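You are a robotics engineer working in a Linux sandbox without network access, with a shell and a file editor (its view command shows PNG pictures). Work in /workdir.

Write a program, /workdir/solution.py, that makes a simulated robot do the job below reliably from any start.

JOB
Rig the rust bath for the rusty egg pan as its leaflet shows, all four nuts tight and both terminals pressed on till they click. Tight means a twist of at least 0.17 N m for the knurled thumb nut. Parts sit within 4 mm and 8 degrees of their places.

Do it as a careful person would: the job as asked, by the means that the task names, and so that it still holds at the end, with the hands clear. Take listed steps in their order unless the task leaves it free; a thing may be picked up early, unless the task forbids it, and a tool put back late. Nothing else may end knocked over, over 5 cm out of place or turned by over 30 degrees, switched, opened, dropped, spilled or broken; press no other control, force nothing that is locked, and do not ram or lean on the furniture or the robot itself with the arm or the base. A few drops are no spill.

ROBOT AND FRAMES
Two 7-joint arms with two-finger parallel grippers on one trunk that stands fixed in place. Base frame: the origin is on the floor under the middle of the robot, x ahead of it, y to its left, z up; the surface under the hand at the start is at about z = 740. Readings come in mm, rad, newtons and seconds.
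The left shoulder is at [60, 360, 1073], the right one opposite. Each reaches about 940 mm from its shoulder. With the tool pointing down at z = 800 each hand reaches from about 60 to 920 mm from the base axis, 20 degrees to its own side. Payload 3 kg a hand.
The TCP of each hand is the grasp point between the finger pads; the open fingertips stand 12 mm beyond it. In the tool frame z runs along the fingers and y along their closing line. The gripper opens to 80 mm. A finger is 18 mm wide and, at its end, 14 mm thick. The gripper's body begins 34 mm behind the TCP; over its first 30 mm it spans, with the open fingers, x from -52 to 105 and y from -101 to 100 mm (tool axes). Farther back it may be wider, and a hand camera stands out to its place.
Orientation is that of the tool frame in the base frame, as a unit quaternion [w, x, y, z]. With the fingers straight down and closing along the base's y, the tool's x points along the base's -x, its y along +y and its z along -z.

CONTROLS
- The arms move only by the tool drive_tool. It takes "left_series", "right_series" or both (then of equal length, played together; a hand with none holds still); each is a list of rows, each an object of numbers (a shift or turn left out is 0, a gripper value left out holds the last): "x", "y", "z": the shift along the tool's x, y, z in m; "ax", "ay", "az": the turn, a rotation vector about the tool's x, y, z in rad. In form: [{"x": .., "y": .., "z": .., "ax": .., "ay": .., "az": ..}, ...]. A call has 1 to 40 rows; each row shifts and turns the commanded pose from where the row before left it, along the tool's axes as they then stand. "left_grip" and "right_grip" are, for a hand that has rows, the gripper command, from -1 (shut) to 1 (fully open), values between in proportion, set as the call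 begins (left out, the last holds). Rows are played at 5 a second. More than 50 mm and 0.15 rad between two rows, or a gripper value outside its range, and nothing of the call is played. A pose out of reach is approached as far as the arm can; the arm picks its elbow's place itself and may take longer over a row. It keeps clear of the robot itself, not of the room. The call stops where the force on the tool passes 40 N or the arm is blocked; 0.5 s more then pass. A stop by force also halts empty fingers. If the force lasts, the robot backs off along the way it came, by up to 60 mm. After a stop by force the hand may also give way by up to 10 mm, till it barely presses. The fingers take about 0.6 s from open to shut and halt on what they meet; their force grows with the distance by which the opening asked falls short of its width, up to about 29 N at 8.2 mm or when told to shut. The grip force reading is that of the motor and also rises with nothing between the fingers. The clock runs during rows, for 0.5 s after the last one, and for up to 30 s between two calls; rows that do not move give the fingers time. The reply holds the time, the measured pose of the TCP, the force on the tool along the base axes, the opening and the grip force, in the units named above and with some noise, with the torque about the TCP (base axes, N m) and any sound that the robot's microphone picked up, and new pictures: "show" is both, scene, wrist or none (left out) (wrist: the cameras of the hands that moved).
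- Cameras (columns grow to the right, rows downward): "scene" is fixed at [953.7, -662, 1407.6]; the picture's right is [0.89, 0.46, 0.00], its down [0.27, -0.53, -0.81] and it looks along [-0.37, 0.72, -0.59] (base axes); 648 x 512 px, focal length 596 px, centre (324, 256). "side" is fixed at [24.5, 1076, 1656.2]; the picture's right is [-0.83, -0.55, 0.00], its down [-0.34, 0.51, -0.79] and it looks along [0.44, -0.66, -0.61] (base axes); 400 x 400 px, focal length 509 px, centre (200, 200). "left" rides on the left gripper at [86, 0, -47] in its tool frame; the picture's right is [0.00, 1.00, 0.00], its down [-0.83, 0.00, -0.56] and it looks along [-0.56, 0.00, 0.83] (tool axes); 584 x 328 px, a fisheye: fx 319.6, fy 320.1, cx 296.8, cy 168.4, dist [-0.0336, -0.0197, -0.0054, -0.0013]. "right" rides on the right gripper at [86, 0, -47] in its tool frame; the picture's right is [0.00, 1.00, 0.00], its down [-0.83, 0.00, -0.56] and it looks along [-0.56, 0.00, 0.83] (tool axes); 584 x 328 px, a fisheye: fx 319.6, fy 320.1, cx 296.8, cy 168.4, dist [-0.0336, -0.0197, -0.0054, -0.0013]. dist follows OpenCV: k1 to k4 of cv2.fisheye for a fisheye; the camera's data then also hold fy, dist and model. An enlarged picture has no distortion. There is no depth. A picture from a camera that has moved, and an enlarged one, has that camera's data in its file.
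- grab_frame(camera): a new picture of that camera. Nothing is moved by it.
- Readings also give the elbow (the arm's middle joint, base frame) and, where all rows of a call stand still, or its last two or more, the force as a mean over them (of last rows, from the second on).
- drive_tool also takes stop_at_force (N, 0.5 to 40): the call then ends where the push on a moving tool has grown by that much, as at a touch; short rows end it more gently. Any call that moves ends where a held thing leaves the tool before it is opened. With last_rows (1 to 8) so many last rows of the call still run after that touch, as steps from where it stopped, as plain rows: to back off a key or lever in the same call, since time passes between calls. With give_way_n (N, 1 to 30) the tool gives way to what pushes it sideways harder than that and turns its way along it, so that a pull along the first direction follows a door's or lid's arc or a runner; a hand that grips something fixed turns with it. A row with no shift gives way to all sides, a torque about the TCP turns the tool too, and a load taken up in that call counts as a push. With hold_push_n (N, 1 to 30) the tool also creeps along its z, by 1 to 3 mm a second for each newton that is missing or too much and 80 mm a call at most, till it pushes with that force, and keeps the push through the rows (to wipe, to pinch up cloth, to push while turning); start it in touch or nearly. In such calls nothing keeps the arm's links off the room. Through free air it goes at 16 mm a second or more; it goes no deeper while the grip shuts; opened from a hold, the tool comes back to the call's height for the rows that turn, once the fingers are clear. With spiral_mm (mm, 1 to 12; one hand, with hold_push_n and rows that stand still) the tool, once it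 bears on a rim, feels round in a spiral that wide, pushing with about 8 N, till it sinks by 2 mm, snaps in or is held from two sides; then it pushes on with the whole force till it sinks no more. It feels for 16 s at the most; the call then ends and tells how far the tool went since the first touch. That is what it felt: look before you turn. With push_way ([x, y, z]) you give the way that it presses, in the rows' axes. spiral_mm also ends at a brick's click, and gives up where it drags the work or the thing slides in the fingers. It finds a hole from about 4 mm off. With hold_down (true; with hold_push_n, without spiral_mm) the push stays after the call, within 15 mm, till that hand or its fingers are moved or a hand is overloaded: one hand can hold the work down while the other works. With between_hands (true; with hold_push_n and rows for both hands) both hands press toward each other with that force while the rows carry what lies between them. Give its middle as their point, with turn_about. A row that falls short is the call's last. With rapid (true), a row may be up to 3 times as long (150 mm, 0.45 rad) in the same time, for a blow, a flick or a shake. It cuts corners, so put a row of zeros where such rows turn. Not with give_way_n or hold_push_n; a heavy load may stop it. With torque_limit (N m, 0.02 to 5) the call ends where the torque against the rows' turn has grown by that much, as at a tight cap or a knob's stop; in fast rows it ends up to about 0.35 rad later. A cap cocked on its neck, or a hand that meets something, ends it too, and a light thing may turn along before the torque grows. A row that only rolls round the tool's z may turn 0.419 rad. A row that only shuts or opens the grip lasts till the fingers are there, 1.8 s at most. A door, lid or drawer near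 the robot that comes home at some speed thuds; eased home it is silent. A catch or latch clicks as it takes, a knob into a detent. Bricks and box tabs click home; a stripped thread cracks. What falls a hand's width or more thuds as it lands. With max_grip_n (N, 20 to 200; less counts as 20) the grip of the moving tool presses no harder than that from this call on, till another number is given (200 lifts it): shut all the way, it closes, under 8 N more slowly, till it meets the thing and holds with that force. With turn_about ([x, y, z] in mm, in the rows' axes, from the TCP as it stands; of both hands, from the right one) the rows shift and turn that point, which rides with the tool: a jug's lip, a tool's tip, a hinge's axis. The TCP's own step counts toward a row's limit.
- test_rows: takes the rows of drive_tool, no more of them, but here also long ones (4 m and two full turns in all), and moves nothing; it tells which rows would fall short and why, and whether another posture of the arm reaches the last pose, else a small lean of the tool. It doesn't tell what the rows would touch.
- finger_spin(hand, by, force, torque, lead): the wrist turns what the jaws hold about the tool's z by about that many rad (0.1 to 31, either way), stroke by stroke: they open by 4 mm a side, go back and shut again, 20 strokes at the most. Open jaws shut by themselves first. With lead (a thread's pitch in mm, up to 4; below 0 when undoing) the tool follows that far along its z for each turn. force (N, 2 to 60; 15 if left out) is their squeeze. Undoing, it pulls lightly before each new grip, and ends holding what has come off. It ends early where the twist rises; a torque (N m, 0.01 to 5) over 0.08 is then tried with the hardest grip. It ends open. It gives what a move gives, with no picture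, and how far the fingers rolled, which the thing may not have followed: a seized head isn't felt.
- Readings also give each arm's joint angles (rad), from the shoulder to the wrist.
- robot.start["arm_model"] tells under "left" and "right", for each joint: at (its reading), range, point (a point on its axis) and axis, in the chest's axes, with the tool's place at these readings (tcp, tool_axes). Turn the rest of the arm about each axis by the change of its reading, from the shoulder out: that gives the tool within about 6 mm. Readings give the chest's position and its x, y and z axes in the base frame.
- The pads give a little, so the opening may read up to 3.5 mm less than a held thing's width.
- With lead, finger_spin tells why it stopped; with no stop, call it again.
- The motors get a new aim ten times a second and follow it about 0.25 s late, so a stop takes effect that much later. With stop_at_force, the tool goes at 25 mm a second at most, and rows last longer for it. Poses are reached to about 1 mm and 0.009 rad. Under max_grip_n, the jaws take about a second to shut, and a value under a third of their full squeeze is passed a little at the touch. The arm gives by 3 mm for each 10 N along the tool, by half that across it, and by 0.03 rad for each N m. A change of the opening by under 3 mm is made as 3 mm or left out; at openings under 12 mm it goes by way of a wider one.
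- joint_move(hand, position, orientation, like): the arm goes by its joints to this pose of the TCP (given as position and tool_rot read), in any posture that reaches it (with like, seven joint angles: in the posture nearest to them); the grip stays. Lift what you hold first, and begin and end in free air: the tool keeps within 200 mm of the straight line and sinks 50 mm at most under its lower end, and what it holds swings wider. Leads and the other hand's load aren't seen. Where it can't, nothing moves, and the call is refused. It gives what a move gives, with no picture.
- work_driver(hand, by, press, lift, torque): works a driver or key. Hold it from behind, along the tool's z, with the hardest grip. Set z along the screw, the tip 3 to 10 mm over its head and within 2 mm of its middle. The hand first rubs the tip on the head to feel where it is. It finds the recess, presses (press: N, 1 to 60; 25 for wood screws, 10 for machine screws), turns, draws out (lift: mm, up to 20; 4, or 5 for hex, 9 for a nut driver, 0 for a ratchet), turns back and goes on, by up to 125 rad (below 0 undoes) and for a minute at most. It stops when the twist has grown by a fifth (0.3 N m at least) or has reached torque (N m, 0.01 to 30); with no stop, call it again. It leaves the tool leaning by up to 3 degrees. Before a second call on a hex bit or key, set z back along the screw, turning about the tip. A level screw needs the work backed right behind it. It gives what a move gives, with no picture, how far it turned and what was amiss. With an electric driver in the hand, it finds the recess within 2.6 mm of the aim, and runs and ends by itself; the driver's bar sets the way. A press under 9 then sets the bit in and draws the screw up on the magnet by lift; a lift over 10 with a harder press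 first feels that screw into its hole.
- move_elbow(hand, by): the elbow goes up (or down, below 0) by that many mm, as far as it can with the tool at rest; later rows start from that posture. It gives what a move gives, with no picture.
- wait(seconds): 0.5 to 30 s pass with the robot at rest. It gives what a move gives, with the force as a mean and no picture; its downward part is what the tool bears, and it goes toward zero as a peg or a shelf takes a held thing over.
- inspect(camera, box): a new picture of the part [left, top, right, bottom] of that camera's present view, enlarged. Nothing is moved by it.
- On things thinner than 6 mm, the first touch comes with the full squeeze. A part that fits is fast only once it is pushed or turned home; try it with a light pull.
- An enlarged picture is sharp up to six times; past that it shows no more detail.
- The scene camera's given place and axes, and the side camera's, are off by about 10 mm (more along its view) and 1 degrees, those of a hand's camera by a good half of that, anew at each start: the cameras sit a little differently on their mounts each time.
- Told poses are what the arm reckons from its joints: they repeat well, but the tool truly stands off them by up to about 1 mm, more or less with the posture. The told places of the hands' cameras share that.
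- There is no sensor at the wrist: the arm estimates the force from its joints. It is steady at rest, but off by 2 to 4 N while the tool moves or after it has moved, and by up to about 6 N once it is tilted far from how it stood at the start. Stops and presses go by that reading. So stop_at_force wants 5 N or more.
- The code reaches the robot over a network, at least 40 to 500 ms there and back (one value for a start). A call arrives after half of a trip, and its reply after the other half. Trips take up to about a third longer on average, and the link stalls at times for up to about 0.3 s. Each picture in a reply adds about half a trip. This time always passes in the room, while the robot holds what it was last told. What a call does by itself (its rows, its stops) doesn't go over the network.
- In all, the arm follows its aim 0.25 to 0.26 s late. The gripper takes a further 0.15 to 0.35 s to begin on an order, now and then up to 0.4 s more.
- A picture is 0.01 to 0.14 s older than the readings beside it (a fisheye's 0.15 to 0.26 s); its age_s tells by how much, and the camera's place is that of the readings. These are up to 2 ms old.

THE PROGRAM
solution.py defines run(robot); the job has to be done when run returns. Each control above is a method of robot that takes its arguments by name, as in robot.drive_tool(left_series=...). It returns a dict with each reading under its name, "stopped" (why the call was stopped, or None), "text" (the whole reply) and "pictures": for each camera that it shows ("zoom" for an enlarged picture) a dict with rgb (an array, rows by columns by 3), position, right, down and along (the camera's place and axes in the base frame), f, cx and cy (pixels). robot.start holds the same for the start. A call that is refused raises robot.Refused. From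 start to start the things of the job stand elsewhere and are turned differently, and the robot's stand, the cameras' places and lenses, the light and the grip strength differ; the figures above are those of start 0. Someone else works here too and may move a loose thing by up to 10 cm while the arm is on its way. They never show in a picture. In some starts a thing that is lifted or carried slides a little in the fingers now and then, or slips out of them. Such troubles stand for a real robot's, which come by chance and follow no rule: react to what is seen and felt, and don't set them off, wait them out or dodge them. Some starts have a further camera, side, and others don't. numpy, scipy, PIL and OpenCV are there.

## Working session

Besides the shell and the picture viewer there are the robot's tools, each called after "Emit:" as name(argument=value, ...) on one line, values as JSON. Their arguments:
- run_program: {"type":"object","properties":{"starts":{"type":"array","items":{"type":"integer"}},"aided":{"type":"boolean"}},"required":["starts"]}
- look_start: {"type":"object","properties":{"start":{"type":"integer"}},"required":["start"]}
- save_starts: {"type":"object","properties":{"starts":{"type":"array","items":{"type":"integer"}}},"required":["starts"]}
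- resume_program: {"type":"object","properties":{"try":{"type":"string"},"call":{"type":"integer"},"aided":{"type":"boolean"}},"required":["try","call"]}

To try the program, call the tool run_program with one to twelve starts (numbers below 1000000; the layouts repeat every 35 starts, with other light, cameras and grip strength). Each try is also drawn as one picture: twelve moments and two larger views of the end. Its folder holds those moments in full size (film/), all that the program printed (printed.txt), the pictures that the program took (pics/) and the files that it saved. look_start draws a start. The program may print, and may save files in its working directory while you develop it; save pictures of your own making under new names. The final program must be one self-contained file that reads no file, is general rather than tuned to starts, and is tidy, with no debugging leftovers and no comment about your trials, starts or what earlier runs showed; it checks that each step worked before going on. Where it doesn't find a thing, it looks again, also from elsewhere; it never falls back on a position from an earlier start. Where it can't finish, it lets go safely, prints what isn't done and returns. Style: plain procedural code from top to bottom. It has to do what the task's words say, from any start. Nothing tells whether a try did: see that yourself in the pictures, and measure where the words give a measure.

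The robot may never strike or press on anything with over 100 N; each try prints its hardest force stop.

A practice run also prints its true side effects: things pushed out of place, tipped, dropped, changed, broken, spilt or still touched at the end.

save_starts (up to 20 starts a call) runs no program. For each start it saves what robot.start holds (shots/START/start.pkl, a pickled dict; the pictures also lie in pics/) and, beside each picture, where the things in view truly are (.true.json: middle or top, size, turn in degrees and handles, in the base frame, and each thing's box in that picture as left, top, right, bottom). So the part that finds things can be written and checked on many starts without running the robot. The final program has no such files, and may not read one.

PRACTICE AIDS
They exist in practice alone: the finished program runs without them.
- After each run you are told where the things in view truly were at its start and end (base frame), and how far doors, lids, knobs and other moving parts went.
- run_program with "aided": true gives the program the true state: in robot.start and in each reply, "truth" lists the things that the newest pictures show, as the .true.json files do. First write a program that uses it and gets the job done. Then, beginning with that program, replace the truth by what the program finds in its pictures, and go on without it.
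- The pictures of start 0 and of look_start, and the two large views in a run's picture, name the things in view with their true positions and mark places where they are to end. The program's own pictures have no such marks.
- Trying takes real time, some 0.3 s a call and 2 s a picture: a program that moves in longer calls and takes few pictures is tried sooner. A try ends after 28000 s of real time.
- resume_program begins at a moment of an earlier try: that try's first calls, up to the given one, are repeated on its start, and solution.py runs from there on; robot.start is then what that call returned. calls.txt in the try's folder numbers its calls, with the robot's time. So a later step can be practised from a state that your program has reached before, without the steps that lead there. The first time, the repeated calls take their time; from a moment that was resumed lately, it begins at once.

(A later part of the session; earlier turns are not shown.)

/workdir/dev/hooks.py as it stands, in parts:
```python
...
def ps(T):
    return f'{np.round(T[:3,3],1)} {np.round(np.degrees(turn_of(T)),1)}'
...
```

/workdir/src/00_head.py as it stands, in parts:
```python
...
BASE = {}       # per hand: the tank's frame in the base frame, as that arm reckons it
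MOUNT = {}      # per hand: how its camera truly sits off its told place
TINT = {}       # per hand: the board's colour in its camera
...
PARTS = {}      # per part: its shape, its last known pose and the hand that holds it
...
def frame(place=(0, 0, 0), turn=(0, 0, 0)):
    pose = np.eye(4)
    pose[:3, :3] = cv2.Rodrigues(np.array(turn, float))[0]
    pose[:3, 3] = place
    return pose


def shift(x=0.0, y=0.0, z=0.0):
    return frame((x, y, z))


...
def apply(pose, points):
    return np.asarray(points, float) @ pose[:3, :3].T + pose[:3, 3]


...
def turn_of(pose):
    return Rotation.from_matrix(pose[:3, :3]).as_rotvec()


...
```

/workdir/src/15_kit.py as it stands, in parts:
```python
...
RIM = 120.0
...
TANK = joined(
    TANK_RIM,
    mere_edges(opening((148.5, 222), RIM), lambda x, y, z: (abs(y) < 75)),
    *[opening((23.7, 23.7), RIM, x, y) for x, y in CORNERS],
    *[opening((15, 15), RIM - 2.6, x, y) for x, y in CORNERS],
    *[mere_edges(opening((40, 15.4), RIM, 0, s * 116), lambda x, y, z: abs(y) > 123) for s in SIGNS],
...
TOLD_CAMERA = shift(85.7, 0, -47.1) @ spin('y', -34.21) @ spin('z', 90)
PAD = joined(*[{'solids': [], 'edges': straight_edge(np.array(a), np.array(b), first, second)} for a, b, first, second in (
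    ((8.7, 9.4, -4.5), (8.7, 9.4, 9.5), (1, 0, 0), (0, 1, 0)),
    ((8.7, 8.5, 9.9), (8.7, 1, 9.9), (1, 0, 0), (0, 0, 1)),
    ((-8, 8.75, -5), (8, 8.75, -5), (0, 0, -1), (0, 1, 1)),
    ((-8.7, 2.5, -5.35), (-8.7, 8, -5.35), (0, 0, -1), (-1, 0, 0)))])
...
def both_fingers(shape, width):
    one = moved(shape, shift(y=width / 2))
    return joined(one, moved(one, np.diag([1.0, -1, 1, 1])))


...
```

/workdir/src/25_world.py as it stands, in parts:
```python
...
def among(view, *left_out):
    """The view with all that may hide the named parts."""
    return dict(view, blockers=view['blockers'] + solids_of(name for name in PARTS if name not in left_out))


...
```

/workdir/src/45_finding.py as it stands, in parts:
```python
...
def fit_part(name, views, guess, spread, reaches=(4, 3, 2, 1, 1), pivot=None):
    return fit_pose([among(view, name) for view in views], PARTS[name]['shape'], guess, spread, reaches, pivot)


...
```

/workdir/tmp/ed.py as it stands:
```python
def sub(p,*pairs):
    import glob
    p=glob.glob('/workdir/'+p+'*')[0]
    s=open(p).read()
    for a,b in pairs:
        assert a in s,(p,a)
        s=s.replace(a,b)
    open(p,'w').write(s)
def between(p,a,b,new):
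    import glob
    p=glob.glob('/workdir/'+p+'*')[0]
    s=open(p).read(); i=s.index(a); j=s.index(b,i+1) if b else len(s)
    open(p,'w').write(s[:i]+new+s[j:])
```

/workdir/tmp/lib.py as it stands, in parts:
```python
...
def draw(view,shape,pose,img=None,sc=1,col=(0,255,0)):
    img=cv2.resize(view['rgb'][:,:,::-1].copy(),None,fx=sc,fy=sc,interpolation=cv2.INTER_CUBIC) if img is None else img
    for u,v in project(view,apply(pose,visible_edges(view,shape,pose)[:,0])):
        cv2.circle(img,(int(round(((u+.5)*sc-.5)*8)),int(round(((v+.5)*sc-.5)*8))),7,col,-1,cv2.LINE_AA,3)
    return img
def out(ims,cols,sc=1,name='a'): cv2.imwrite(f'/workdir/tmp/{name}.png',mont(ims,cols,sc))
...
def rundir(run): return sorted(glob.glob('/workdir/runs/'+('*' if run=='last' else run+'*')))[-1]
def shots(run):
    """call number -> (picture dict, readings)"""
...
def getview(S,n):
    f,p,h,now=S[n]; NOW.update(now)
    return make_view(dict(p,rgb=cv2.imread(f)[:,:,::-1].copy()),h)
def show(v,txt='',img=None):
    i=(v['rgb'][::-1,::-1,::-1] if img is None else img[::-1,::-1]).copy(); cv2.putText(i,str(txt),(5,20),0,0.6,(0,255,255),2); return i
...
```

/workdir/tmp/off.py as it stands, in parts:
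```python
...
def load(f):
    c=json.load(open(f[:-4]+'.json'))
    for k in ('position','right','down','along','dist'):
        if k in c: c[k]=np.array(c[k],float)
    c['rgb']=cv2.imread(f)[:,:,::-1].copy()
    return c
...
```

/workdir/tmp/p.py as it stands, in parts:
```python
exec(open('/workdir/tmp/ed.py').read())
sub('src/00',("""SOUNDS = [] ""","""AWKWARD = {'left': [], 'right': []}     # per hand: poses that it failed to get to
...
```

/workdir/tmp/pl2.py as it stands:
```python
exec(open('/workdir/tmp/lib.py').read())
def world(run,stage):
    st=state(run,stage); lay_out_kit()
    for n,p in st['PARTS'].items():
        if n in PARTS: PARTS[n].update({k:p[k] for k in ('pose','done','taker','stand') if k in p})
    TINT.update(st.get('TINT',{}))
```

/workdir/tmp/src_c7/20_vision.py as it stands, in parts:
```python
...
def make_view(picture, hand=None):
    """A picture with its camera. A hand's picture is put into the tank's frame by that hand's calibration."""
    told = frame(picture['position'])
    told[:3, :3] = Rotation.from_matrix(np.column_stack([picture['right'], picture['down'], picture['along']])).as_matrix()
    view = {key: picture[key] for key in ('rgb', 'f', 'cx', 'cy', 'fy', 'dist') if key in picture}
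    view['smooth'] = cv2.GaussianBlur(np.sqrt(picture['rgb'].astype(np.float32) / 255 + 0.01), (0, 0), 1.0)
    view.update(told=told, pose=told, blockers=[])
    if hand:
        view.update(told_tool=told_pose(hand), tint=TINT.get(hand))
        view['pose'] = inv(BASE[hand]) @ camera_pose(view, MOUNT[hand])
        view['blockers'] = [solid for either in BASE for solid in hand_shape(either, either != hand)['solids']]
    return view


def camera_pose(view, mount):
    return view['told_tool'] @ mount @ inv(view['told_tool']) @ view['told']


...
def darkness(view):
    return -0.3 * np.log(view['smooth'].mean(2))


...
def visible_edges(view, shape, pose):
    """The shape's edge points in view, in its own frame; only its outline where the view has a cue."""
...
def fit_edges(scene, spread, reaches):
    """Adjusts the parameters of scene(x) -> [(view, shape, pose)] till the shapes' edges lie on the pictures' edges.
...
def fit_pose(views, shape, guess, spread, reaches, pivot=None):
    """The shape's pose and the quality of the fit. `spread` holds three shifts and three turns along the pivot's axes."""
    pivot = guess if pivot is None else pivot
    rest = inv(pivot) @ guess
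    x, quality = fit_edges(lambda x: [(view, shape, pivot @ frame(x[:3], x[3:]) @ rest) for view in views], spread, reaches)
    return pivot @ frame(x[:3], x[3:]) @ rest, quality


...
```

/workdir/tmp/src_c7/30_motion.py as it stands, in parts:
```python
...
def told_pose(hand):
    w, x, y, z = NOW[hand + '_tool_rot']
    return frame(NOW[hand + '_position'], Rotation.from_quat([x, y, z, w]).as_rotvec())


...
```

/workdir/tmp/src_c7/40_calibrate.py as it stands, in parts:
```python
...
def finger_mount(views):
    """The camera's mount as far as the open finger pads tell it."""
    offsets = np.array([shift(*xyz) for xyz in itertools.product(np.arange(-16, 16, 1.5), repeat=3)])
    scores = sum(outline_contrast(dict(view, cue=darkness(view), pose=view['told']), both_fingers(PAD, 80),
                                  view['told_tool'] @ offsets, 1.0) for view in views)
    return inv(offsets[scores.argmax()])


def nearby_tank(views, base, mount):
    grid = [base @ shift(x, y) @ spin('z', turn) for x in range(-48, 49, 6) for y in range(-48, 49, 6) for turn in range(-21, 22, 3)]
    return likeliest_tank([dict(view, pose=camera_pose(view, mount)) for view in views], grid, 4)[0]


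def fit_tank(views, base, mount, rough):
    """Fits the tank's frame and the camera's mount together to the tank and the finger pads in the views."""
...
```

```bash
cd /workdir && cat > tmp/t1.py <<'E'
exec(open('/workdir/tmp/pl2.py').read())
import re
for r in sys.argv[1:]:
    S=shots(r); lines=open(rundir(r)+'/log.txt').read().split('\n'); stage=None; rows=[]
    for l in lines:
        m=re.search(r'checkpoint (\w+)',l)
        if m: stage=m[1]; world(r,stage)
        m=re.match(r'\[(\d+)\] (gauge|fasten): (.*?) q=',l)
        if not m or not stage: continue
        n=int(m[1])
        for k in ([n] if PARTS[m[3]]['small'] else [n-1,n]):
            v=getview(S,k); h=S[k][2]
            PARTS[m[3]]['pose']=PARTS[m[3]]['seat']
            fits=[fit_part('tank',[v],shift(x,y),(1.5,1.5,0.8,0,0,0.003),(2,1.5,1,1),shift(z=RIM)) for x,y in ((0,0),(2.3,0),(-2.3,0),(0,2.3),(0,-2.3))]
            T,q=max(fits,key=lambda f:f[1]); T0,q0=fit_part('tank', [v], np.eye(4), (0.8, 0.8, 0.8, 0, 0, 0.003), (2.5, 1.5, 1, 1), shift(z=RIM))
            rows.append((k,h,m[3],T[:3,3],q,T0[:3,3],q0,len(visible_edges(among(v,'tank'),TANK,np.eye(4)))))
    print(r,len(rows),'yaws',[round(np.degrees(turn_of(BASE[h])[2]),2) for h in BASE],'median q',round(np.median([e[4] for e in rows]),2))
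    for e in rows:
        if norm(e[3]-e[5])>1.2: print('  ',e[0],e[1][0],e[2],np.round(e[3],1),f'{e[4]:.2f} was',np.round(e[5],1),f'{e[6]:.2f} n={e[7]}')
E
(python3 tmp/t1.py 025_start35 025_start36 025_start37 > tmp/o1.txt &  python3 tmp/t1.py 025_start41 025_start42 025_start44 025_start45 > tmp/o2.txt; wait); cat tmp/o1.txt tmp/o2.txt | head -90
```

```text
025_start35 87 yaws [np.float64(0.01), np.float64(-0.42)] median q 0.77
   103 l anode 1 [ 1.3 -0.6 -0.1] 0.62 was [ 0.2 -0.3  0.2] 0.60 n=56
   144 r anode 3 [ 1.7  1.2 -0.4] 0.77 was [ 0.1 -0.1  0.1] 0.23 n=40
   148 r anode 3 [-0.3  1.4 -0.1] 0.76 was [-0.2 -0.4 -0.3] 0.36 n=82
   169 l anode 4 [ 0.4 -1.8 -0.4] 0.94 was [ 0.2 -0.3  0.4] 0.95 n=108
   295 r short link 1 [-0.3  2.2 -0.2] 0.71 was [-0.3  0.3 -0.1] 0.68 n=80
   300 r short link 1 [-0.3  2.2 -0.1] 0.77 was [-0.3  0.3  0. ] 0.71 n=87
   304 r short link 1 [-0.2  2.  -0.1] 0.75 was [-0.2  0.2  0. ] 0.67 n=89
   315 l short link 2 [ 1.7 -0.5  0.1] 0.80 was [ 0.4 -0.3  0.4] 0.78 n=51
   320 l short link 2 [ 2.1 -0.5  0.1] 0.66 was [0.1 0.  0.5] 0.67 n=41
   336 l long link [-3.  -0.2  0. ] 0.44 was [-0.   0.   0.2] 0.11 n=42
   345 l long link [ 0.7 -2.4  0.2] 0.63 was [ 0.7 -0.   0.2] 0.51 n=78
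   357 l terminal link [-3.8 -0.1  0.2] 0.58 was [ 0.2 -0.  -0. ] 0.53 n=58
   362 l terminal link [ 0.2  2.3 -0. ] 0.79 was [ 0.2 -0.  -0. ] 0.75 n=24
   366 l terminal link [ 0.5 -2.3  0. ] 0.63 was [ 0.5 -0.  -0.2] 0.52 n=66
   386 r nut 1 [-2.7  0.8  0.2] 0.84 was [ 0.2 -0.   0.1] 0.16 n=32
   390 r nut 1 [-0.7  2.7 -0. ] 0.83 was [-0.  -0.4 -0.2] 0.25 n=24
   574 r black cap [-2.  -0.2 -0. ] 0.72 was [ 0.1 -0.1 -0.1] 0.45 n=33
   579 r black cap [-2.2 -0.2 -0.1] 0.85 was [-0.4 -0.2 -0.1] 0.76 n=42
025_start36 89 yaws [np.float64(0.13), np.float64(0.06)] median q 0.8
   140 l anode 3 [-1.1  1.9 -0.2] 0.85 was [-0.2  0.4 -0.7] 0.64 n=58
   144 r anode 3 [-1.9 -0.1  0. ] 0.83 was [-0.1 -0.1 -0.1] 0.79 n=33
   145 l anode 3 [-0.7  2.5  0.1] 0.57 was [-0.5  0.1 -0. ] 0.53 n=74
   148 r anode 3 [-1.5 -0.2  0.2] 0.78 was [-0.3 -0.2 -0. ] 0.78 n=79
   160 l anode 4 [-0.9  2.1 -0. ] 0.94 was [-0.8 -0.1 -0.1] 0.53 n=68
   165 l anode 4 [-0.8  2.   0. ] 0.87 was [-0.8 -0.  -0.2] 0.80 n=78
   169 l anode 4 [-0.8  2.  -0. ] 0.96 was [-0.7 -0.1 -0.1] 0.75 n=106
   187 l bridge [-2.  -0.7 -0.1] 0.73 was [-0.2 -0.1  0.3] 0.64 n=30
   311 r thermometer [-2.1 -0.2  0.1] 0.77 was [-0.1 -0.2  0. ] 0.76 n=54
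   333 r short link 1 [ 0.4  1.8 -0.2] 0.89 was [0.2 0.4 0.7] 0.84 n=87
   380 l long link [-0.7 -2.4 -0.2] 0.46 was [-0.5  0.  -0.1] 0.38 n=50
   410 l terminal link [-0.5  2.4  0.1] 0.64 was [-0.5 -0.2  0.1] 0.54 n=80
   454 r nut 1 [ 1.8 -0.  -0. ] 0.92 was [-0.1 -0.  -0. ] 0.78 n=15
   458 r nut 1 [ 1.8 -0.1 -0.1] 0.69 was [ 0.1 -0.1 -0.1] 0.56 n=18
   514 r nut 3 [-0.1  1.6 -0.1] 0.59 was [-0.1 -0.4  0. ] 0.69 n=49
   707 r black cap [-1.9 -0.4  0.1] 0.62 was [-0.  -0.4  0.1] 0.61 n=30
   711 r black cap [ 2.3 -0.5 -0. ] 0.67 was [-0.  -0.5 -0. ] 0.59 n=26
   716 r black cap [ 0.  -1.8 -0. ] 0.53 was [-0.2 -0.   0.3] 0.51 n=42
   776 l red cap [-0.2  2.   0. ] 0.72 was [-0.2  0.   0. ] 0.68 n=90
025_start37 87 yaws [np.float64(0.21), np.float64(-0.27)] median q 0.79
   140 l anode 3 [-0.5  1.1  0.6] 0.83 was [-0.  -0.   0.1] 0.81 n=60
   144 r anode 3 [-2.   0.4  0. ] 0.82 was [ 0.   0.3 -0.1] 0.79 n=33
   183 r bridge [ 0.2  1.7 -0.3] 0.58 was [ 0.2 -0.4 -0.2] 0.42 n=195
   188 r bridge [ 0.3  1.6 -0.2] 0.86 was [ 0.2 -0.3 -0.2] 0.51 n=103
   287 r thermometer [-1.7 -0.5  0.2] 0.75 was [-0.  -0.5  0.1] 0.70 n=62
   304 r short link 1 [-0.1  2.5  0.2] 0.76 was [-0.1 -0.   0.1] 0.53 n=78
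   309 r short link 1 [-0.   2.7  0.1] 0.80 was [ 0. -0. -0.] 0.58 n=83
   313 r short link 1 [-0.1  2.7  0.1] 0.79 was [ 0.  -0.3 -0.1] 0.61 n=85
   329 l short link 2 [ 2.5 -0.   0. ] 0.80 was [ 0. -0.  0.] 0.64 n=48
   350 l long link [-0.5 -1.4 -0.1] 0.88 was [-0.5  0.2 -0.2] 0.85 n=50
   366 l terminal link [-0.6  2.7  0.3] 0.39 was [-0.6  0.2  0.2] 0.35 n=85
   367 r terminal link [-0.2  1.1  0.3] 0.77 was [-0.1 -0.1 -0.1] 0.52 n=122
   405 r nut 1 [-0.6  1.8 -0.2] 0.54 was [-0.6  0.  -0.2] 0.52 n=50
   423 r nut 2 [-0.3  1.4 -0.2] 0.92 was [-0.2 -0.3 -0.2] 0.87 n=39
   427 r nut 2 [-0.6  1.7 -0.2] 0.94 was [-0.5 -0.3 -0.4] 0.92 n=40
   433 r nut 2 [-0.4  2.6  0.1] 0.72 was [-0.3  0.   0.1] 0.62 n=51
   545 r black cap [ 1.8 -0.7 -0.1] 0.72 was [-0.1 -0.5 -0.1] 0.51 n=47
   549 r black cap [ 0.1 -2.   0.1] 0.52 was [-0.1  0.   0. ] 0.24 n=32
   572 r red cap [-0.  -2.4  0.1] 0.80 was [ 0. -0. -0.] 0.75 n=69
   576 r red cap [ 0.1 -2.7 -0. ] 0.80 was [0.1 0.  0. ] 0.80 n=60
025_start41 107 yaws [np.float64(-0.52), np.float64(0.05)] median q 0.82
   106 l anode 1 [-1.6 -0.8  0.4] 0.63 was [-0.1 -0.4  0.1] 0.41 n=64
   146 r anode 3 [-1.8  0.2 -0. ] 0.87 was [ 0.1  0.2 -0.1] 0.82 n=45
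   147 l anode 3 [ 3.6 -0.1  0.1] 0.62 was [-0.3 -0.1 -0.1] 0.46 n=75
   159 l anode 3 [-0.9 -1.5 -0.4] 0.63 was [-0.5 -0.2 -0.1] 0.43 n=79
   170 l anode 4 [-1.1 -1.4 -0.6] 0.95 was [ 0.3 -0.1  0.1] 0.60 n=67
   315 r thermometer [-2.3  0.2  0.2] 0.83 was [-0.2  0.2  0.2] 0.78 n=49
   404 l terminal link [-2.2 -0.  -0.3] 0.36 was [ 0.1 -0.  -0.2] 0.31 n=80
   408 l terminal link [-0.1 -2.1  0.1] 0.84 was [-0.1 -0.2  0.1] 0.74 n=50
   411 l terminal link [-2.6 -0.  -0. ] 0.39 was [-0.4  0.   0.2] 0.33 n=79
   418 l terminal link [ 0.3 -2.  -0.2] 0.79 was [ 0.1 -0.3 -0. ] 0.55 n=55
   430 l terminal link [ 0.2 -2.  -0.2] 0.65 was [ 0.1 -0.3 -0.2] 0.59 n=55
   433 l terminal link [-2.7  0.  -0.3] 0.45 was [ 0.   0.1 -0. ] 0.29 n=75
   438 l terminal link [ 0.4 -2.2  0.1] 0.81 was [0.4 0.3 0.1] 0.62 n=33
   442 l terminal link [ 0.4 -1.8  0.3] 0.71 was [ 0.4 -0.1  0.4] 0.61 n=78
   466 r nut 1 [ 1.9  0.1 -0. ] 0.78 was [0.1 0.  0. ] 0.70 n=15
025_start42 87 yaws [np.float64(0.08), np.float64(-0.19)] median q 0.8
   295 r short link 1 [ 0.4 -1.3  0.3] 0.79 was [ 0.5 -0.1 -0.1] 0.75 n=95
   348 l terminal link [ 0.2 -2.4  0. ] 0.25 was [ 0.2  0.1 -0. ] 0.23 n=40
   357 l terminal link [-4.   0.1  0.1] 0.60 was [ 0.2 -0.2 -0.1] 0.57 n=81
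   376 r nut 1 [ 1.5  0.  -0. ] 0.71 was [-0.1 -0.  -0. ] 0.45 n=20
   380 r nut 1 [-0.3  1.7 -0.1] 0.73 was [-0.2 -0.1 -0.2] 0.59 n=23
   386 r nut 1 [-0.4  2.2 -0.1] 0.81 was [-0.4  0.  -0. ] 0.75 n=51
   696 r black cap [ 2.  -0.2  0.2] 0.74 was [ 0.1 -0.3  0.1] 0.71 n=43
   705 r black cap [ 2.2 -0.1  0.2] 0.75 was [-0.  -0.1  0.1] 0.64 n=39
025_start44 87 yaws [np.float64(-0.32), np.float64(0.22)] median q 0.8
   102 r anode 1 [ 1.6  0.  -0.4] 0.67 was [ 0.1 -0.2  0. ] 0.57 n=14
   140 l anode 3 [-0.6  1.5  0.4] 0.75 was [-0.   0.1 -0.2] 0.74 n=58
   144 r anode 3 [-2.6 -0.1 -0.1] 0.91 was [-0.  -0.  -0.1] 0.86 n=24
   187 l bridge [-2.7 -0.6 -0.2] 0.70 was [-0.1 -0.3  0. ] 0.44 n=36
```

```bash
cd /workdir && cat > tmp/t1.py <<'E'
exec(open('/workdir/tmp/pl2.py').read())
def fit_tank2(views, base, mount, reaches, wpad=3):
    pads = both_fingers(PAD, 80)
    darks = [dict(view, cue=darkness(view), blockers=[]) for view in views[:4]]
    def unpack(x): return base @ frame(x[:3], (0, 0, x[3])), mount @ frame(x[4:7], x[7:])
    def scene(x):
        tank, camera = unpack(x)
        return ([(dict(view, pose=inv(tank)@camera_pose(view, camera)), TANK, np.eye(4)) for view in views]
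                + [(dict(view, pose=camera_pose(view, camera)), pads, view['told_tool']) for view in darks] * wpad)
    x, quality = fit_edges(scene, [10, 10, 3, 0.05, 3, 3, 3, 0.012, 0.012, 0.012], reaches)
    return (*unpack(x), quality)
for r in sys.argv[1:]:
    S=shots(r); L=open(rundir(r)+'/log.txt').read(); import re
    for h in ('left','right'):
        world(r,'pan'); PARTS['pan']['pose']=PARTS['pan']['stand']
        ns=[n for n in sorted(S) if S[n][2]==h]; cal=ns[:4]; views=[among(getview(S,n),'tank') for n in cal]; used=list(cal)
        for n in ns[4:]:
            if n>100: break
            prev=[m for m in re.findall(r'\[(\d+)\] === checkpoint (\w+)',L) if int(m[0])<n]
            if prev: world(r,prev[-1][1])
            v=among(getview(S,n),'tank')
            if S[n][3][h+'_gripper_width']>75 and len(visible_edges(v,TANK,np.eye(4)))>100 and all(norm(v['pose'][:3,3]-u['pose'][:3,3])>30 for u in views): views.append(v); used.append(n)
        b,m,q=fit_tank2(views,BASE[h],MOUNT[h],(4,3,2,1.5,1,1))
        def res(b,m): return [np.round(fit_pose([dict(v,pose=inv(b)@camera_pose(v,m))],TANK,np.eye(4),(2,2,1,0,0,.003),(4,3,2,1.5,1),shift(z=RIM))[0][:2,3],1).tolist() for v in views]
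        print(r[-2:],h[0],used,'yaw',round(np.degrees(turn_of(BASE[h])[2]),2),'->',round(np.degrees(turn_of(b)[2]),2),f'q{q:.2f}',ps(inv(MOUNT[h])@m)); print('    ',res(BASE[h],MOUNT[h])); print('    ',res(b,m))
E
(python3 tmp/t1.py 025_start35 025_start65  > tmp/o1.txt &  python3 tmp/t1.py 025_start41 025_start37  > tmp/o2.txt; wait); cat tmp/o1.txt tmp/o2.txt | head -90
```

```text
35 l [3, 5, 7, 9, 31, 45] yaw 0.01 -> -0.0 q0.79 [-0.  -0.  -0.4] [-0.  0. -0.]
     [[0.0, 0.0], [0.1, 0.0], [0.0, -0.1], [0.1, 0.1], [0.1, -0.4], [0.3, -0.3]]
     [[0.0, 0.1], [0.0, -0.0], [-0.0, -0.0], [0.1, 0.1], [0.0, -0.1], [0.3, -0.3]]
35 r [12, 14, 16, 18, 54] yaw -0.42 -> -0.35 q0.67 [0.  0.  0.1] [ 0.1 -0.  -0.1]
     [[-0.4, -0.3], [-0.2, 0.0], [0.4, 0.0], [-0.2, -0.0], [-0.1, 0.6]]
     [[-0.4, -0.4], [-0.2, -0.0], [0.5, -0.0], [-0.1, 0.0], [0.2, 0.7]]
65 l [3, 5, 7, 9, 31, 45] yaw 0.46 -> 0.07 q0.57 [-0.9  0.4  0.5] [-0.1  0.2  0.5]
     [[0.3, 0.0], [-0.1, -2.0], [-0.3, -0.3], [0.0, 0.0], [0.4, 1.5], [-0.6, -1.9]]
     [[0.1, 0.3], [0.1, -1.5], [-0.0, -0.0], [0.1, 0.0], [0.3, 1.5], [-0.4, -0.4]]
65 r [12, 14, 16, 18, 54] yaw 0.11 -> 0.19 q0.77 [0.1 0.  0. ] [ 0.  -0.  -0.1]
     [[-0.0, -0.0], [0.3, -0.1], [0.0, -0.2], [-0.0, 0.1], [-0.1, -0.2]]
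     [[-0.0, 0.0], [0.4, -0.1], [0.0, -0.2], [-0.0, 0.1], [-0.1, -0.2]]
41 l [3, 5, 7, 9, 31, 45] yaw -0.52 -> 0.22 q0.69 [-0.5 -0.9  0.6] [-0.   0.  -0.8]
     [[0.0, 0.1], [-0.0, -0.7], [-0.3, -0.2], [0.1, -0.0], [-1.1, -0.8], [-0.3, 1.6]]
     [[-0.0, 0.8], [-0.0, 0.0], [0.1, -0.0], [0.0, -0.3], [0.1, -0.8], [-0.1, 0.1]]
41 r [12, 14, 16, 18, 54] yaw 0.05 -> -0.03 q0.81 [ 0.   0.1 -0. ] [0.  0.  0.1]
     [[-0.0, -0.1], [0.2, 0.4], [-0.1, 0.0], [-0.1, 0.1], [-0.2, 0.4]]
     [[-0.0, -0.2], [0.1, 0.4], [-0.1, -0.0], [0.0, 0.1], [-0.1, 0.3]]
37 l [3, 5, 7, 9, 31, 45] yaw 0.21 -> 0.01 q0.75 [-0.2  0.3  0.1] [0.  0.  0.2]
     [[-0.0, 0.1], [0.0, -0.1], [0.1, -0.1], [-0.0, 0.1], [0.1, 0.5], [-1.2, -0.9]]
     [[-0.1, 0.0], [0.1, -0.0], [0.1, -0.1], [-0.0, 0.0], [-0.0, 0.2], [-1.2, -0.4]]
37 r [12, 14, 16, 18, 54] yaw -0.27 -> -0.29 q0.76 [-0. -0.  0.] [-0.  0.  0.]
     [[-0.1, -0.0], [0.1, 0.0], [-0.0, 0.1], [-0.0, 0.0], [-0.0, 1.4]]
     [[-0.1, -0.0], [0.1, 0.0], [-0.0, 0.1], [-0.0, 0.0], [-0.0, 1.4]]
```

```bash
cd /workdir && cat > tmp/t2.py <<'E'
exec(open('/workdir/tmp/pl2.py').read())
r='025_start65'; S=shots(r); world(r,'pan'); PARTS['pan']['pose']=PARTS['pan']['stand']; ims=[]
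for n in (3,5,7,9):
    v=among(getview(S,n),'tank'); im=draw(v,TANK,np.eye(4),sc=1.25,col=(0,255,255)); im=draw(dict(v,pose=camera_pose(v,MOUNT['left']),blockers=[],cue=1),both_fingers(PAD,80),v['told_tool'],im,sc=1.25)
    ims.append(show(v,n,im))
out(ims[:2],2,1)
E
python3 tmp/t2.py
```

```text
(no output)
```

View /workdir/tmp/a.png

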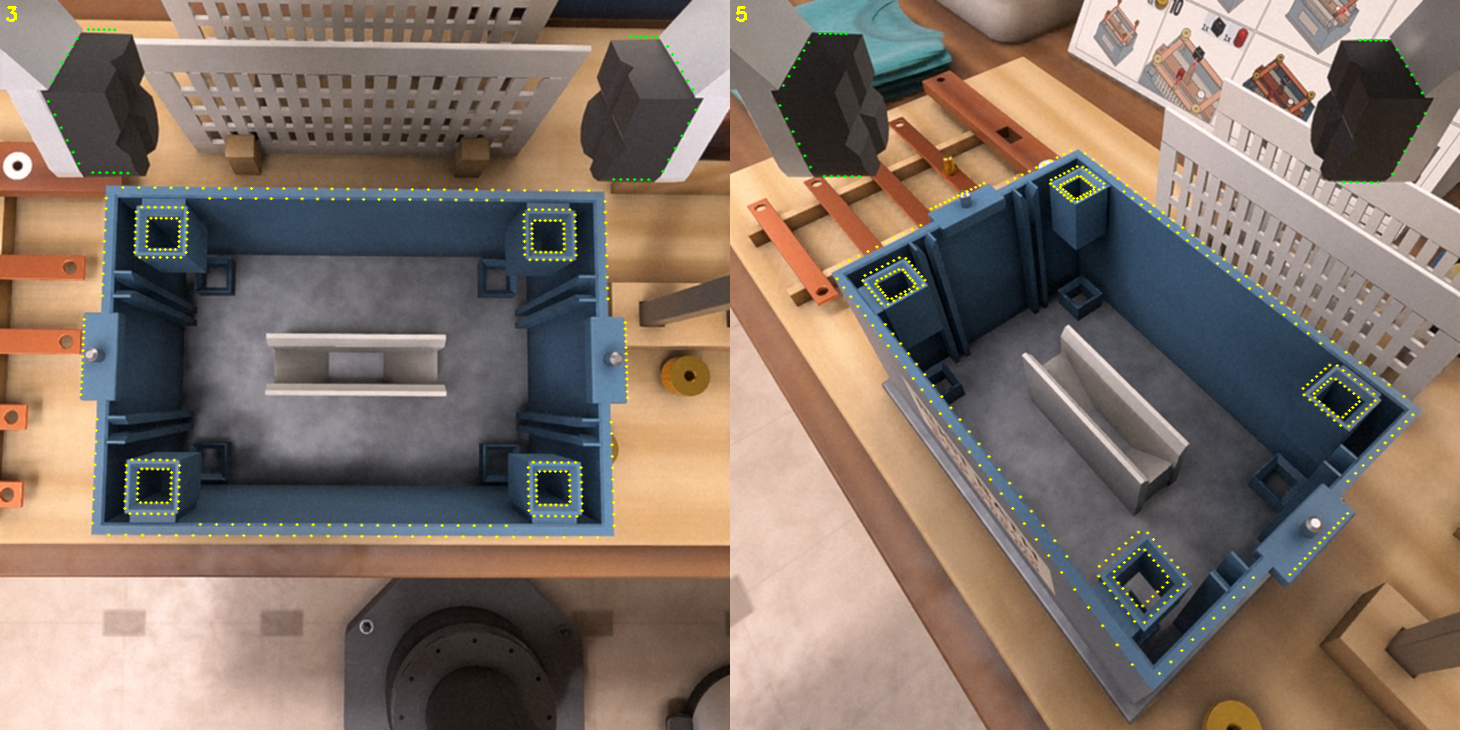

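```bash
cd /workdir && cat > tmp/t2.py <<'E'
exec(open('/workdir/tmp/pl2.py').read())
r='025_start65'; S=shots(r); world(r,'pan'); L=pickle.load(open(rundir(r)+'/log.pkl','rb'))
print({k:(v if k!='pictures' else {a:b for a,b in v['zoom'].items()}) for k,v in L[2][3].items()})
for n in (3,5,7,9,12,14,16,18,31,45,109,112):
    v=getview(S,n); h=S[n][2]; print(n,h,np.round((inv(v['told_tool'])@v['told'])[:3,3],2),np.round(np.degrees(turn_of(inv(v['told_tool'])@v['told'])),2),S[n][1].get('age_s'),v['f'],v['cx'],v['cy'])
E
python3 tmp/t2.py
```

```text
{'stopped': None, '1.39 times; it has an f, cx and cy of its own': '', 'text': '1.39 times; it has an f, cx and cy of its own', 'pictures': {'position': array([ 542.2,  203.1, 1118.9]), 'right': array([-0.,  1.,  0.]), 'down': array([1.  , 0.  , 0.07]), 'along': array([ 0.07,  0.  , -1.  ]), 'f': 444.4, 'cx': 291.3, 'cy': 301.9, 'age_s': 0.188}}
3 left [ 85.64   1.54 -46.49] [-26.81 -26.77  87.1 ] 0.188 444.4 291.3 301.9
5 left [ 85.5    1.75 -46.92] [-26.85 -26.81  87.17] 0.19 444.4 291.3 301.9
7 left [ 87.13   0.29 -46.73] [-26.74 -26.74  87.16] 0.179 444.4 291.3 301.9
9 left [ 86.19  -1.37 -47.12] [-26.74 -26.89  87.16] 0.201 444.4 291.3 301.9
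12 right [ 83.78   0.34 -43.69] [-26.88 -26.76  87.13] 0.179 444.4 291.3 301.9
14 right [ 83.48  -0.04 -43.61] [-26.85 -26.7   87.09] 0.191 444.4 291.3 301.9
16 right [ 83.61   0.72 -43.83] [-26.86 -26.89  87.27] 0.18 444.4 291.3 301.9
18 right [ 82.7   -0.32 -43.87] [-26.84 -26.9   87.18] 0.192 444.4 291.3 301.9
31 left [ 86.85  -0.58 -47.44] [-26.79 -26.79  87.15] 0.202 938.4 291.2 346.5
45 left [ 86.53   1.34 -46.75] [-26.81 -26.71  87.22] 0.187 505.9 291.4 299.8
109 left [ 86.5   0.6 -46.9] [-26.79 -26.72  87.08] 0.182 444.4 291.3 301.9
112 left [ 86.72   0.98 -46.92] [-26.8  -26.84  87.07] 0.18 444.4 291.3 301.9
```

```bash
cd /workdir && cat > tmp/e.py <<'E'
exec(open('/workdir/tmp/ed.py').read())
sub('src/20',("""        view.update(told_tool=told_pose(hand), tint=TINT.get(hand))
""","""        view.update(told_tool=told_pose(hand), tint=TINT.get(hand))
        told[:3, 3] = apply(view['told_tool'], TOLD_CAMERA[:3, 3])
"""))
E
python3 tmp/e.py; cat > tmp/t1.py <<'E'
exec(open('/workdir/tmp/pl2.py').read())
import re
for r in sys.argv[1:]:
    S=shots(r); L=open(rundir(r)+'/log.txt').read()
    for h in ('left','right'):
        world(r,'pan'); PARTS['pan']['pose']=PARTS['pan']['stand']; y0=round(np.degrees(turn_of(BASE[h])[2]),2); b0=BASE[h].copy()
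        ns=[n for n in sorted(S) if S[n][2]==h]; views=[getview(S,n) for n in ns[:4]]
        mount = finger_mount(views)
        base, mount, _ = fit_tank(views, nearby_tank(views, BASE[h], mount), mount, True)
        b, m, q = fit_tank(views, base, mount, False); BASE[h],MOUNT[h]=b,m
        views=[among(getview(S,n),'tank') for n in ns[:4]]
        for n in ns[4:]:
            if n>115: break
            prev=[k for k in re.findall(r'\[(\d+)\] === checkpoint (\w+)',L) if int(k[0])<n]
            if prev: world(r,prev[-1][1]); BASE[h],MOUNT[h]=b,m
            v=among(getview(S,n),'tank')
            if len(visible_edges(v,TANK,np.eye(4)))>100 and all(norm(v['pose'][:3,3]-u['pose'][:3,3])>50 for u in views): views.append(v)
        res=[np.round(fit_pose([v],TANK,np.eye(4),(2,2,1,0,0,.003),(4,3,2,1.5,1),shift(z=RIM))[0][:2,3],1).tolist() for v in views]
        print(r[-2:],h[0],'yaw',y0,'->',round(np.degrees(turn_of(b)[2]),2),f'q{q:.2f}','d',np.round((b-b0)[:3,3],1),str(res).replace(' ',''),flush=True)
E
(python3 tmp/t1.py 025_start35 025_start65 025_start36 025_start44 024_start65 025_start38 > tmp/o1.txt &  python3 tmp/t1.py 025_start41 025_start37 025_start42 025_start45 025_start46 025_start43 > tmp/o2.txt; wait); cat tmp/o1.txt tmp/o2.txt | head -90
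```

```text
35 l yaw 0.01 -> 0.25 q0.76 d [-0.9 -0.2  0.6] [[0.0,-0.8],[0.1,-0.0],[0.2,0.1],[-0.1,0.1],[-0.1,-0.4],[0.3,-1.0],[-0.2,0.3],[0.1,-0.1],[-0.4,-0.2],[-0.3,-0.2]]
35 r yaw -0.42 -> -0.0 q0.77 d [-0.3 -0.2 -0.3] [[-0.4,-0.3],[0.1,-0.0],[0.6,0.0],[-0.2,0.1],[0.2,0.3],[0.5,0.3],[-0.2,0.2],[-0.1,0.4],[-0.0,0.4]]
65 l yaw 0.46 -> -0.03 q0.83 d [ 1.  -1.6  0.2] [[-0.1,0.0],[0.1,-1.1],[0.1,-0.1],[-0.1,-0.1],[-0.4,1.0],[-0.3,-0.2],[-0.0,0.0],[0.2,-0.7],[-0.2,-0.4],[-0.0,-0.7]]
65 r yaw 0.11 -> 0.06 q0.79 d [ 0.3 -0.6 -0.7] [[0.0,0.0],[0.1,0.2],[0.5,-0.1],[-0.0,-0.1],[0.1,-0.1],[0.2,0.2],[0.6,0.1]]
36 l yaw 0.13 -> -0.02 q0.90 d [ 0.4 -0.8 -0. ] [[0.1,0.0],[0.2,-0.1],[-0.1,0.2],[-0.1,-0.1],[-0.5,0.1],[-0.1,0.1],[-0.1,-0.1],[0.1,0.1],[-0.2,0.2],[-0.4,0.2]]
36 r yaw 0.06 -> 0.04 q0.79 d [ 0.2 -0.1 -0. ] [[0.3,0.2],[-0.3,-0.0],[-0.3,-0.2],[0.0,-0.0],[0.8,-0.5],[-0.0,-0.2],[0.8,0.4],[-0.0,-0.4],[-0.0,0.0]]
44 l yaw -0.32 -> 0.15 q0.81 d [0.2 0.9 0.2] [[-0.0,-0.0],[-0.3,0.1],[0.0,-0.1],[0.1,0.2],[0.3,0.0],[-0.2,-0.3],[0.3,0.2],[-0.1,0.1],[-0.1,-0.0],[0.0,0.1]]
44 r yaw 0.22 -> -0.09 q0.88 d [0.2 0.3 0.2] [[0.1,0.0],[-0.2,-0.1],[0.0,-0.0],[-0.1,0.0],[-0.0,-0.2],[0.5,0.1],[-0.0,0.0],[-0.3,-0.1],[0.0,0.4]]
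65 l yaw -0.2 -> -0.07 q0.87 d [ 0.7 -1.4 -0.4] [[-0.0,0.1],[0.0,-0.6],[0.0,-0.2],[0.0,0.0],[-0.4,0.7],[-0.3,-0.2],[-0.1,-0.3],[0.1,-0.3],[-0.1,-0.6]]
65 r yaw 0.29 -> 0.07 q0.78 d [ 0.5 -0.3 -0.3] [[-0.0,0.7],[0.1,-0.0],[0.1,-0.1],[0.0,-0.0],[0.0,0.0],[0.1,-0.0],[0.1,0.2]]
38 l yaw -0.01 -> 0.09 q0.84 d [ 0.4  1.3 -0.4] [[-0.1,0.0],[0.2,-0.1],[0.2,0.2],[-0.2,-0.1],[0.3,-0.3],[0.5,-0.0],[0.2,0.1],[-0.1,-0.0]]
38 r yaw 0.01 -> -0.19 q0.87 d [ 0.2  0.3 -0.3] [[-0.1,0.0],[0.2,-0.1],[0.1,-0.0],[0.1,0.0],[0.3,0.1],[0.6,0.3],[0.5,0.6]]
41 l yaw -0.52 -> 0.06 q0.83 d [-0.3  0.9  0.6] [[-0.0,0.1],[0.2,-0.2],[0.0,-0.1],[-0.1,-0.1],[-0.5,-0.7],[-0.0,-0.0],[-0.2,-0.4],[-0.1,-0.4],[-0.4,-0.0],[-0.4,-0.3]]
41 r yaw 0.05 -> 0.03 q0.85 d [-0.1  0.2 -0.1] [[-0.0,-0.1],[-0.0,0.5],[-0.0,0.0],[-0.0,0.0],[0.0,0.1],[0.2,0.0],[-0.1,0.7],[-0.0,0.0],[0.2,-0.0]]
37 l yaw 0.21 -> 0.08 q0.89 d [-0.7  0.1 -0.2] [[-0.0,0.0],[0.0,-0.1],[0.1,0.2],[-0.2,-0.1],[-0.2,0.1],[-1.5,-0.4],[-0.1,-0.2],[-0.3,0.1],[-0.2,0.0],[-0.3,0.1]]
37 r yaw -0.27 -> -0.33 q0.84 d [-0.3  0.1 -0.2] [[-0.3,0.2],[0.1,-0.2],[0.1,-0.1],[0.0,0.1],[0.0,-0.1],[0.2,-0.5],[-0.1,1.4],[-0.1,0.3]]
42 l yaw 0.08 -> 0.12 q0.86 d [-1.   0.1  0.7] [[0.0,0.2],[0.0,-0.0],[-0.0,-0.1],[0.1,0.0],[-0.1,0.0],[-0.2,-0.4],[-0.4,0.1],[0.1,0.2],[-0.4,-0.0],[-0.1,0.1]]
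42 r yaw -0.19 -> -0.11 q0.86 d [-0.2  0.1 -0.2] [[-0.1,0.0],[0.0,-0.1],[0.3,0.3],[0.2,-0.1],[-0.2,-0.0],[0.0,-0.2],[0.3,0.2],[-0.2,-0.5]]
45 l yaw 0.58 -> 0.36 q0.83 d [ 0.6  0.7 -0.2] [[0.1,-0.1],[-0.7,0.1],[-0.2,-0.0],[0.0,-0.0],[-0.0,-0.0],[-0.5,-0.8],[-0.3,0.1],[-0.2,-0.1],[-0.3,-0.4],[-0.4,-0.7]]
45 r yaw 0.04 -> -0.01 q0.83 d [0.1 0.3 0.1] [[-0.0,-0.1],[-0.0,0.2],[0.2,0.1],[-0.3,-0.1],[0.1,-0.1],[-0.4,-0.1],[-0.0,0.6],[-0.6,-0.1]]
46 l yaw -0.07 -> -0.06 q0.84 d [-1.   0.1 -0.2] [[0.2,-0.3],[-0.3,0.1],[0.0,-0.0],[0.1,0.1],[0.4,-0.1],[-0.1,0.6],[-0.1,-0.1],[-0.1,-0.2],[0.1,0.1],[-0.1,-0.1]]
46 r yaw 0.13 -> -0.07 q0.89 d [-0.4  0.1  0.2] [[-0.0,0.2],[0.1,-0.1],[0.2,-0.3],[0.0,-0.0],[0.5,-0.4],[0.3,0.3],[-0.1,0.1],[-0.2,0.1]]
43 l yaw 0.17 -> -0.11 q0.86 d [ 0.9  0.2 -0.3] [[0.2,-0.2],[-0.2,0.1],[-0.1,0.1],[0.1,-0.0],[-0.4,-0.3],[-0.1,-0.3],[-0.1,-0.1],[0.0,-0.2],[-0.1,-0.0],[-0.3,-0.3]]
43 r yaw -0.23 -> -0.28 q0.78 d [ 0.6  0.3 -0.5] [[0.1,0.1],[0.0,-0.1],[-0.1,-0.4],[0.1,0.0],[-0.1,0.2],[-0.1,0.1],[0.3,0.3],[-0.6,0.6]]
```

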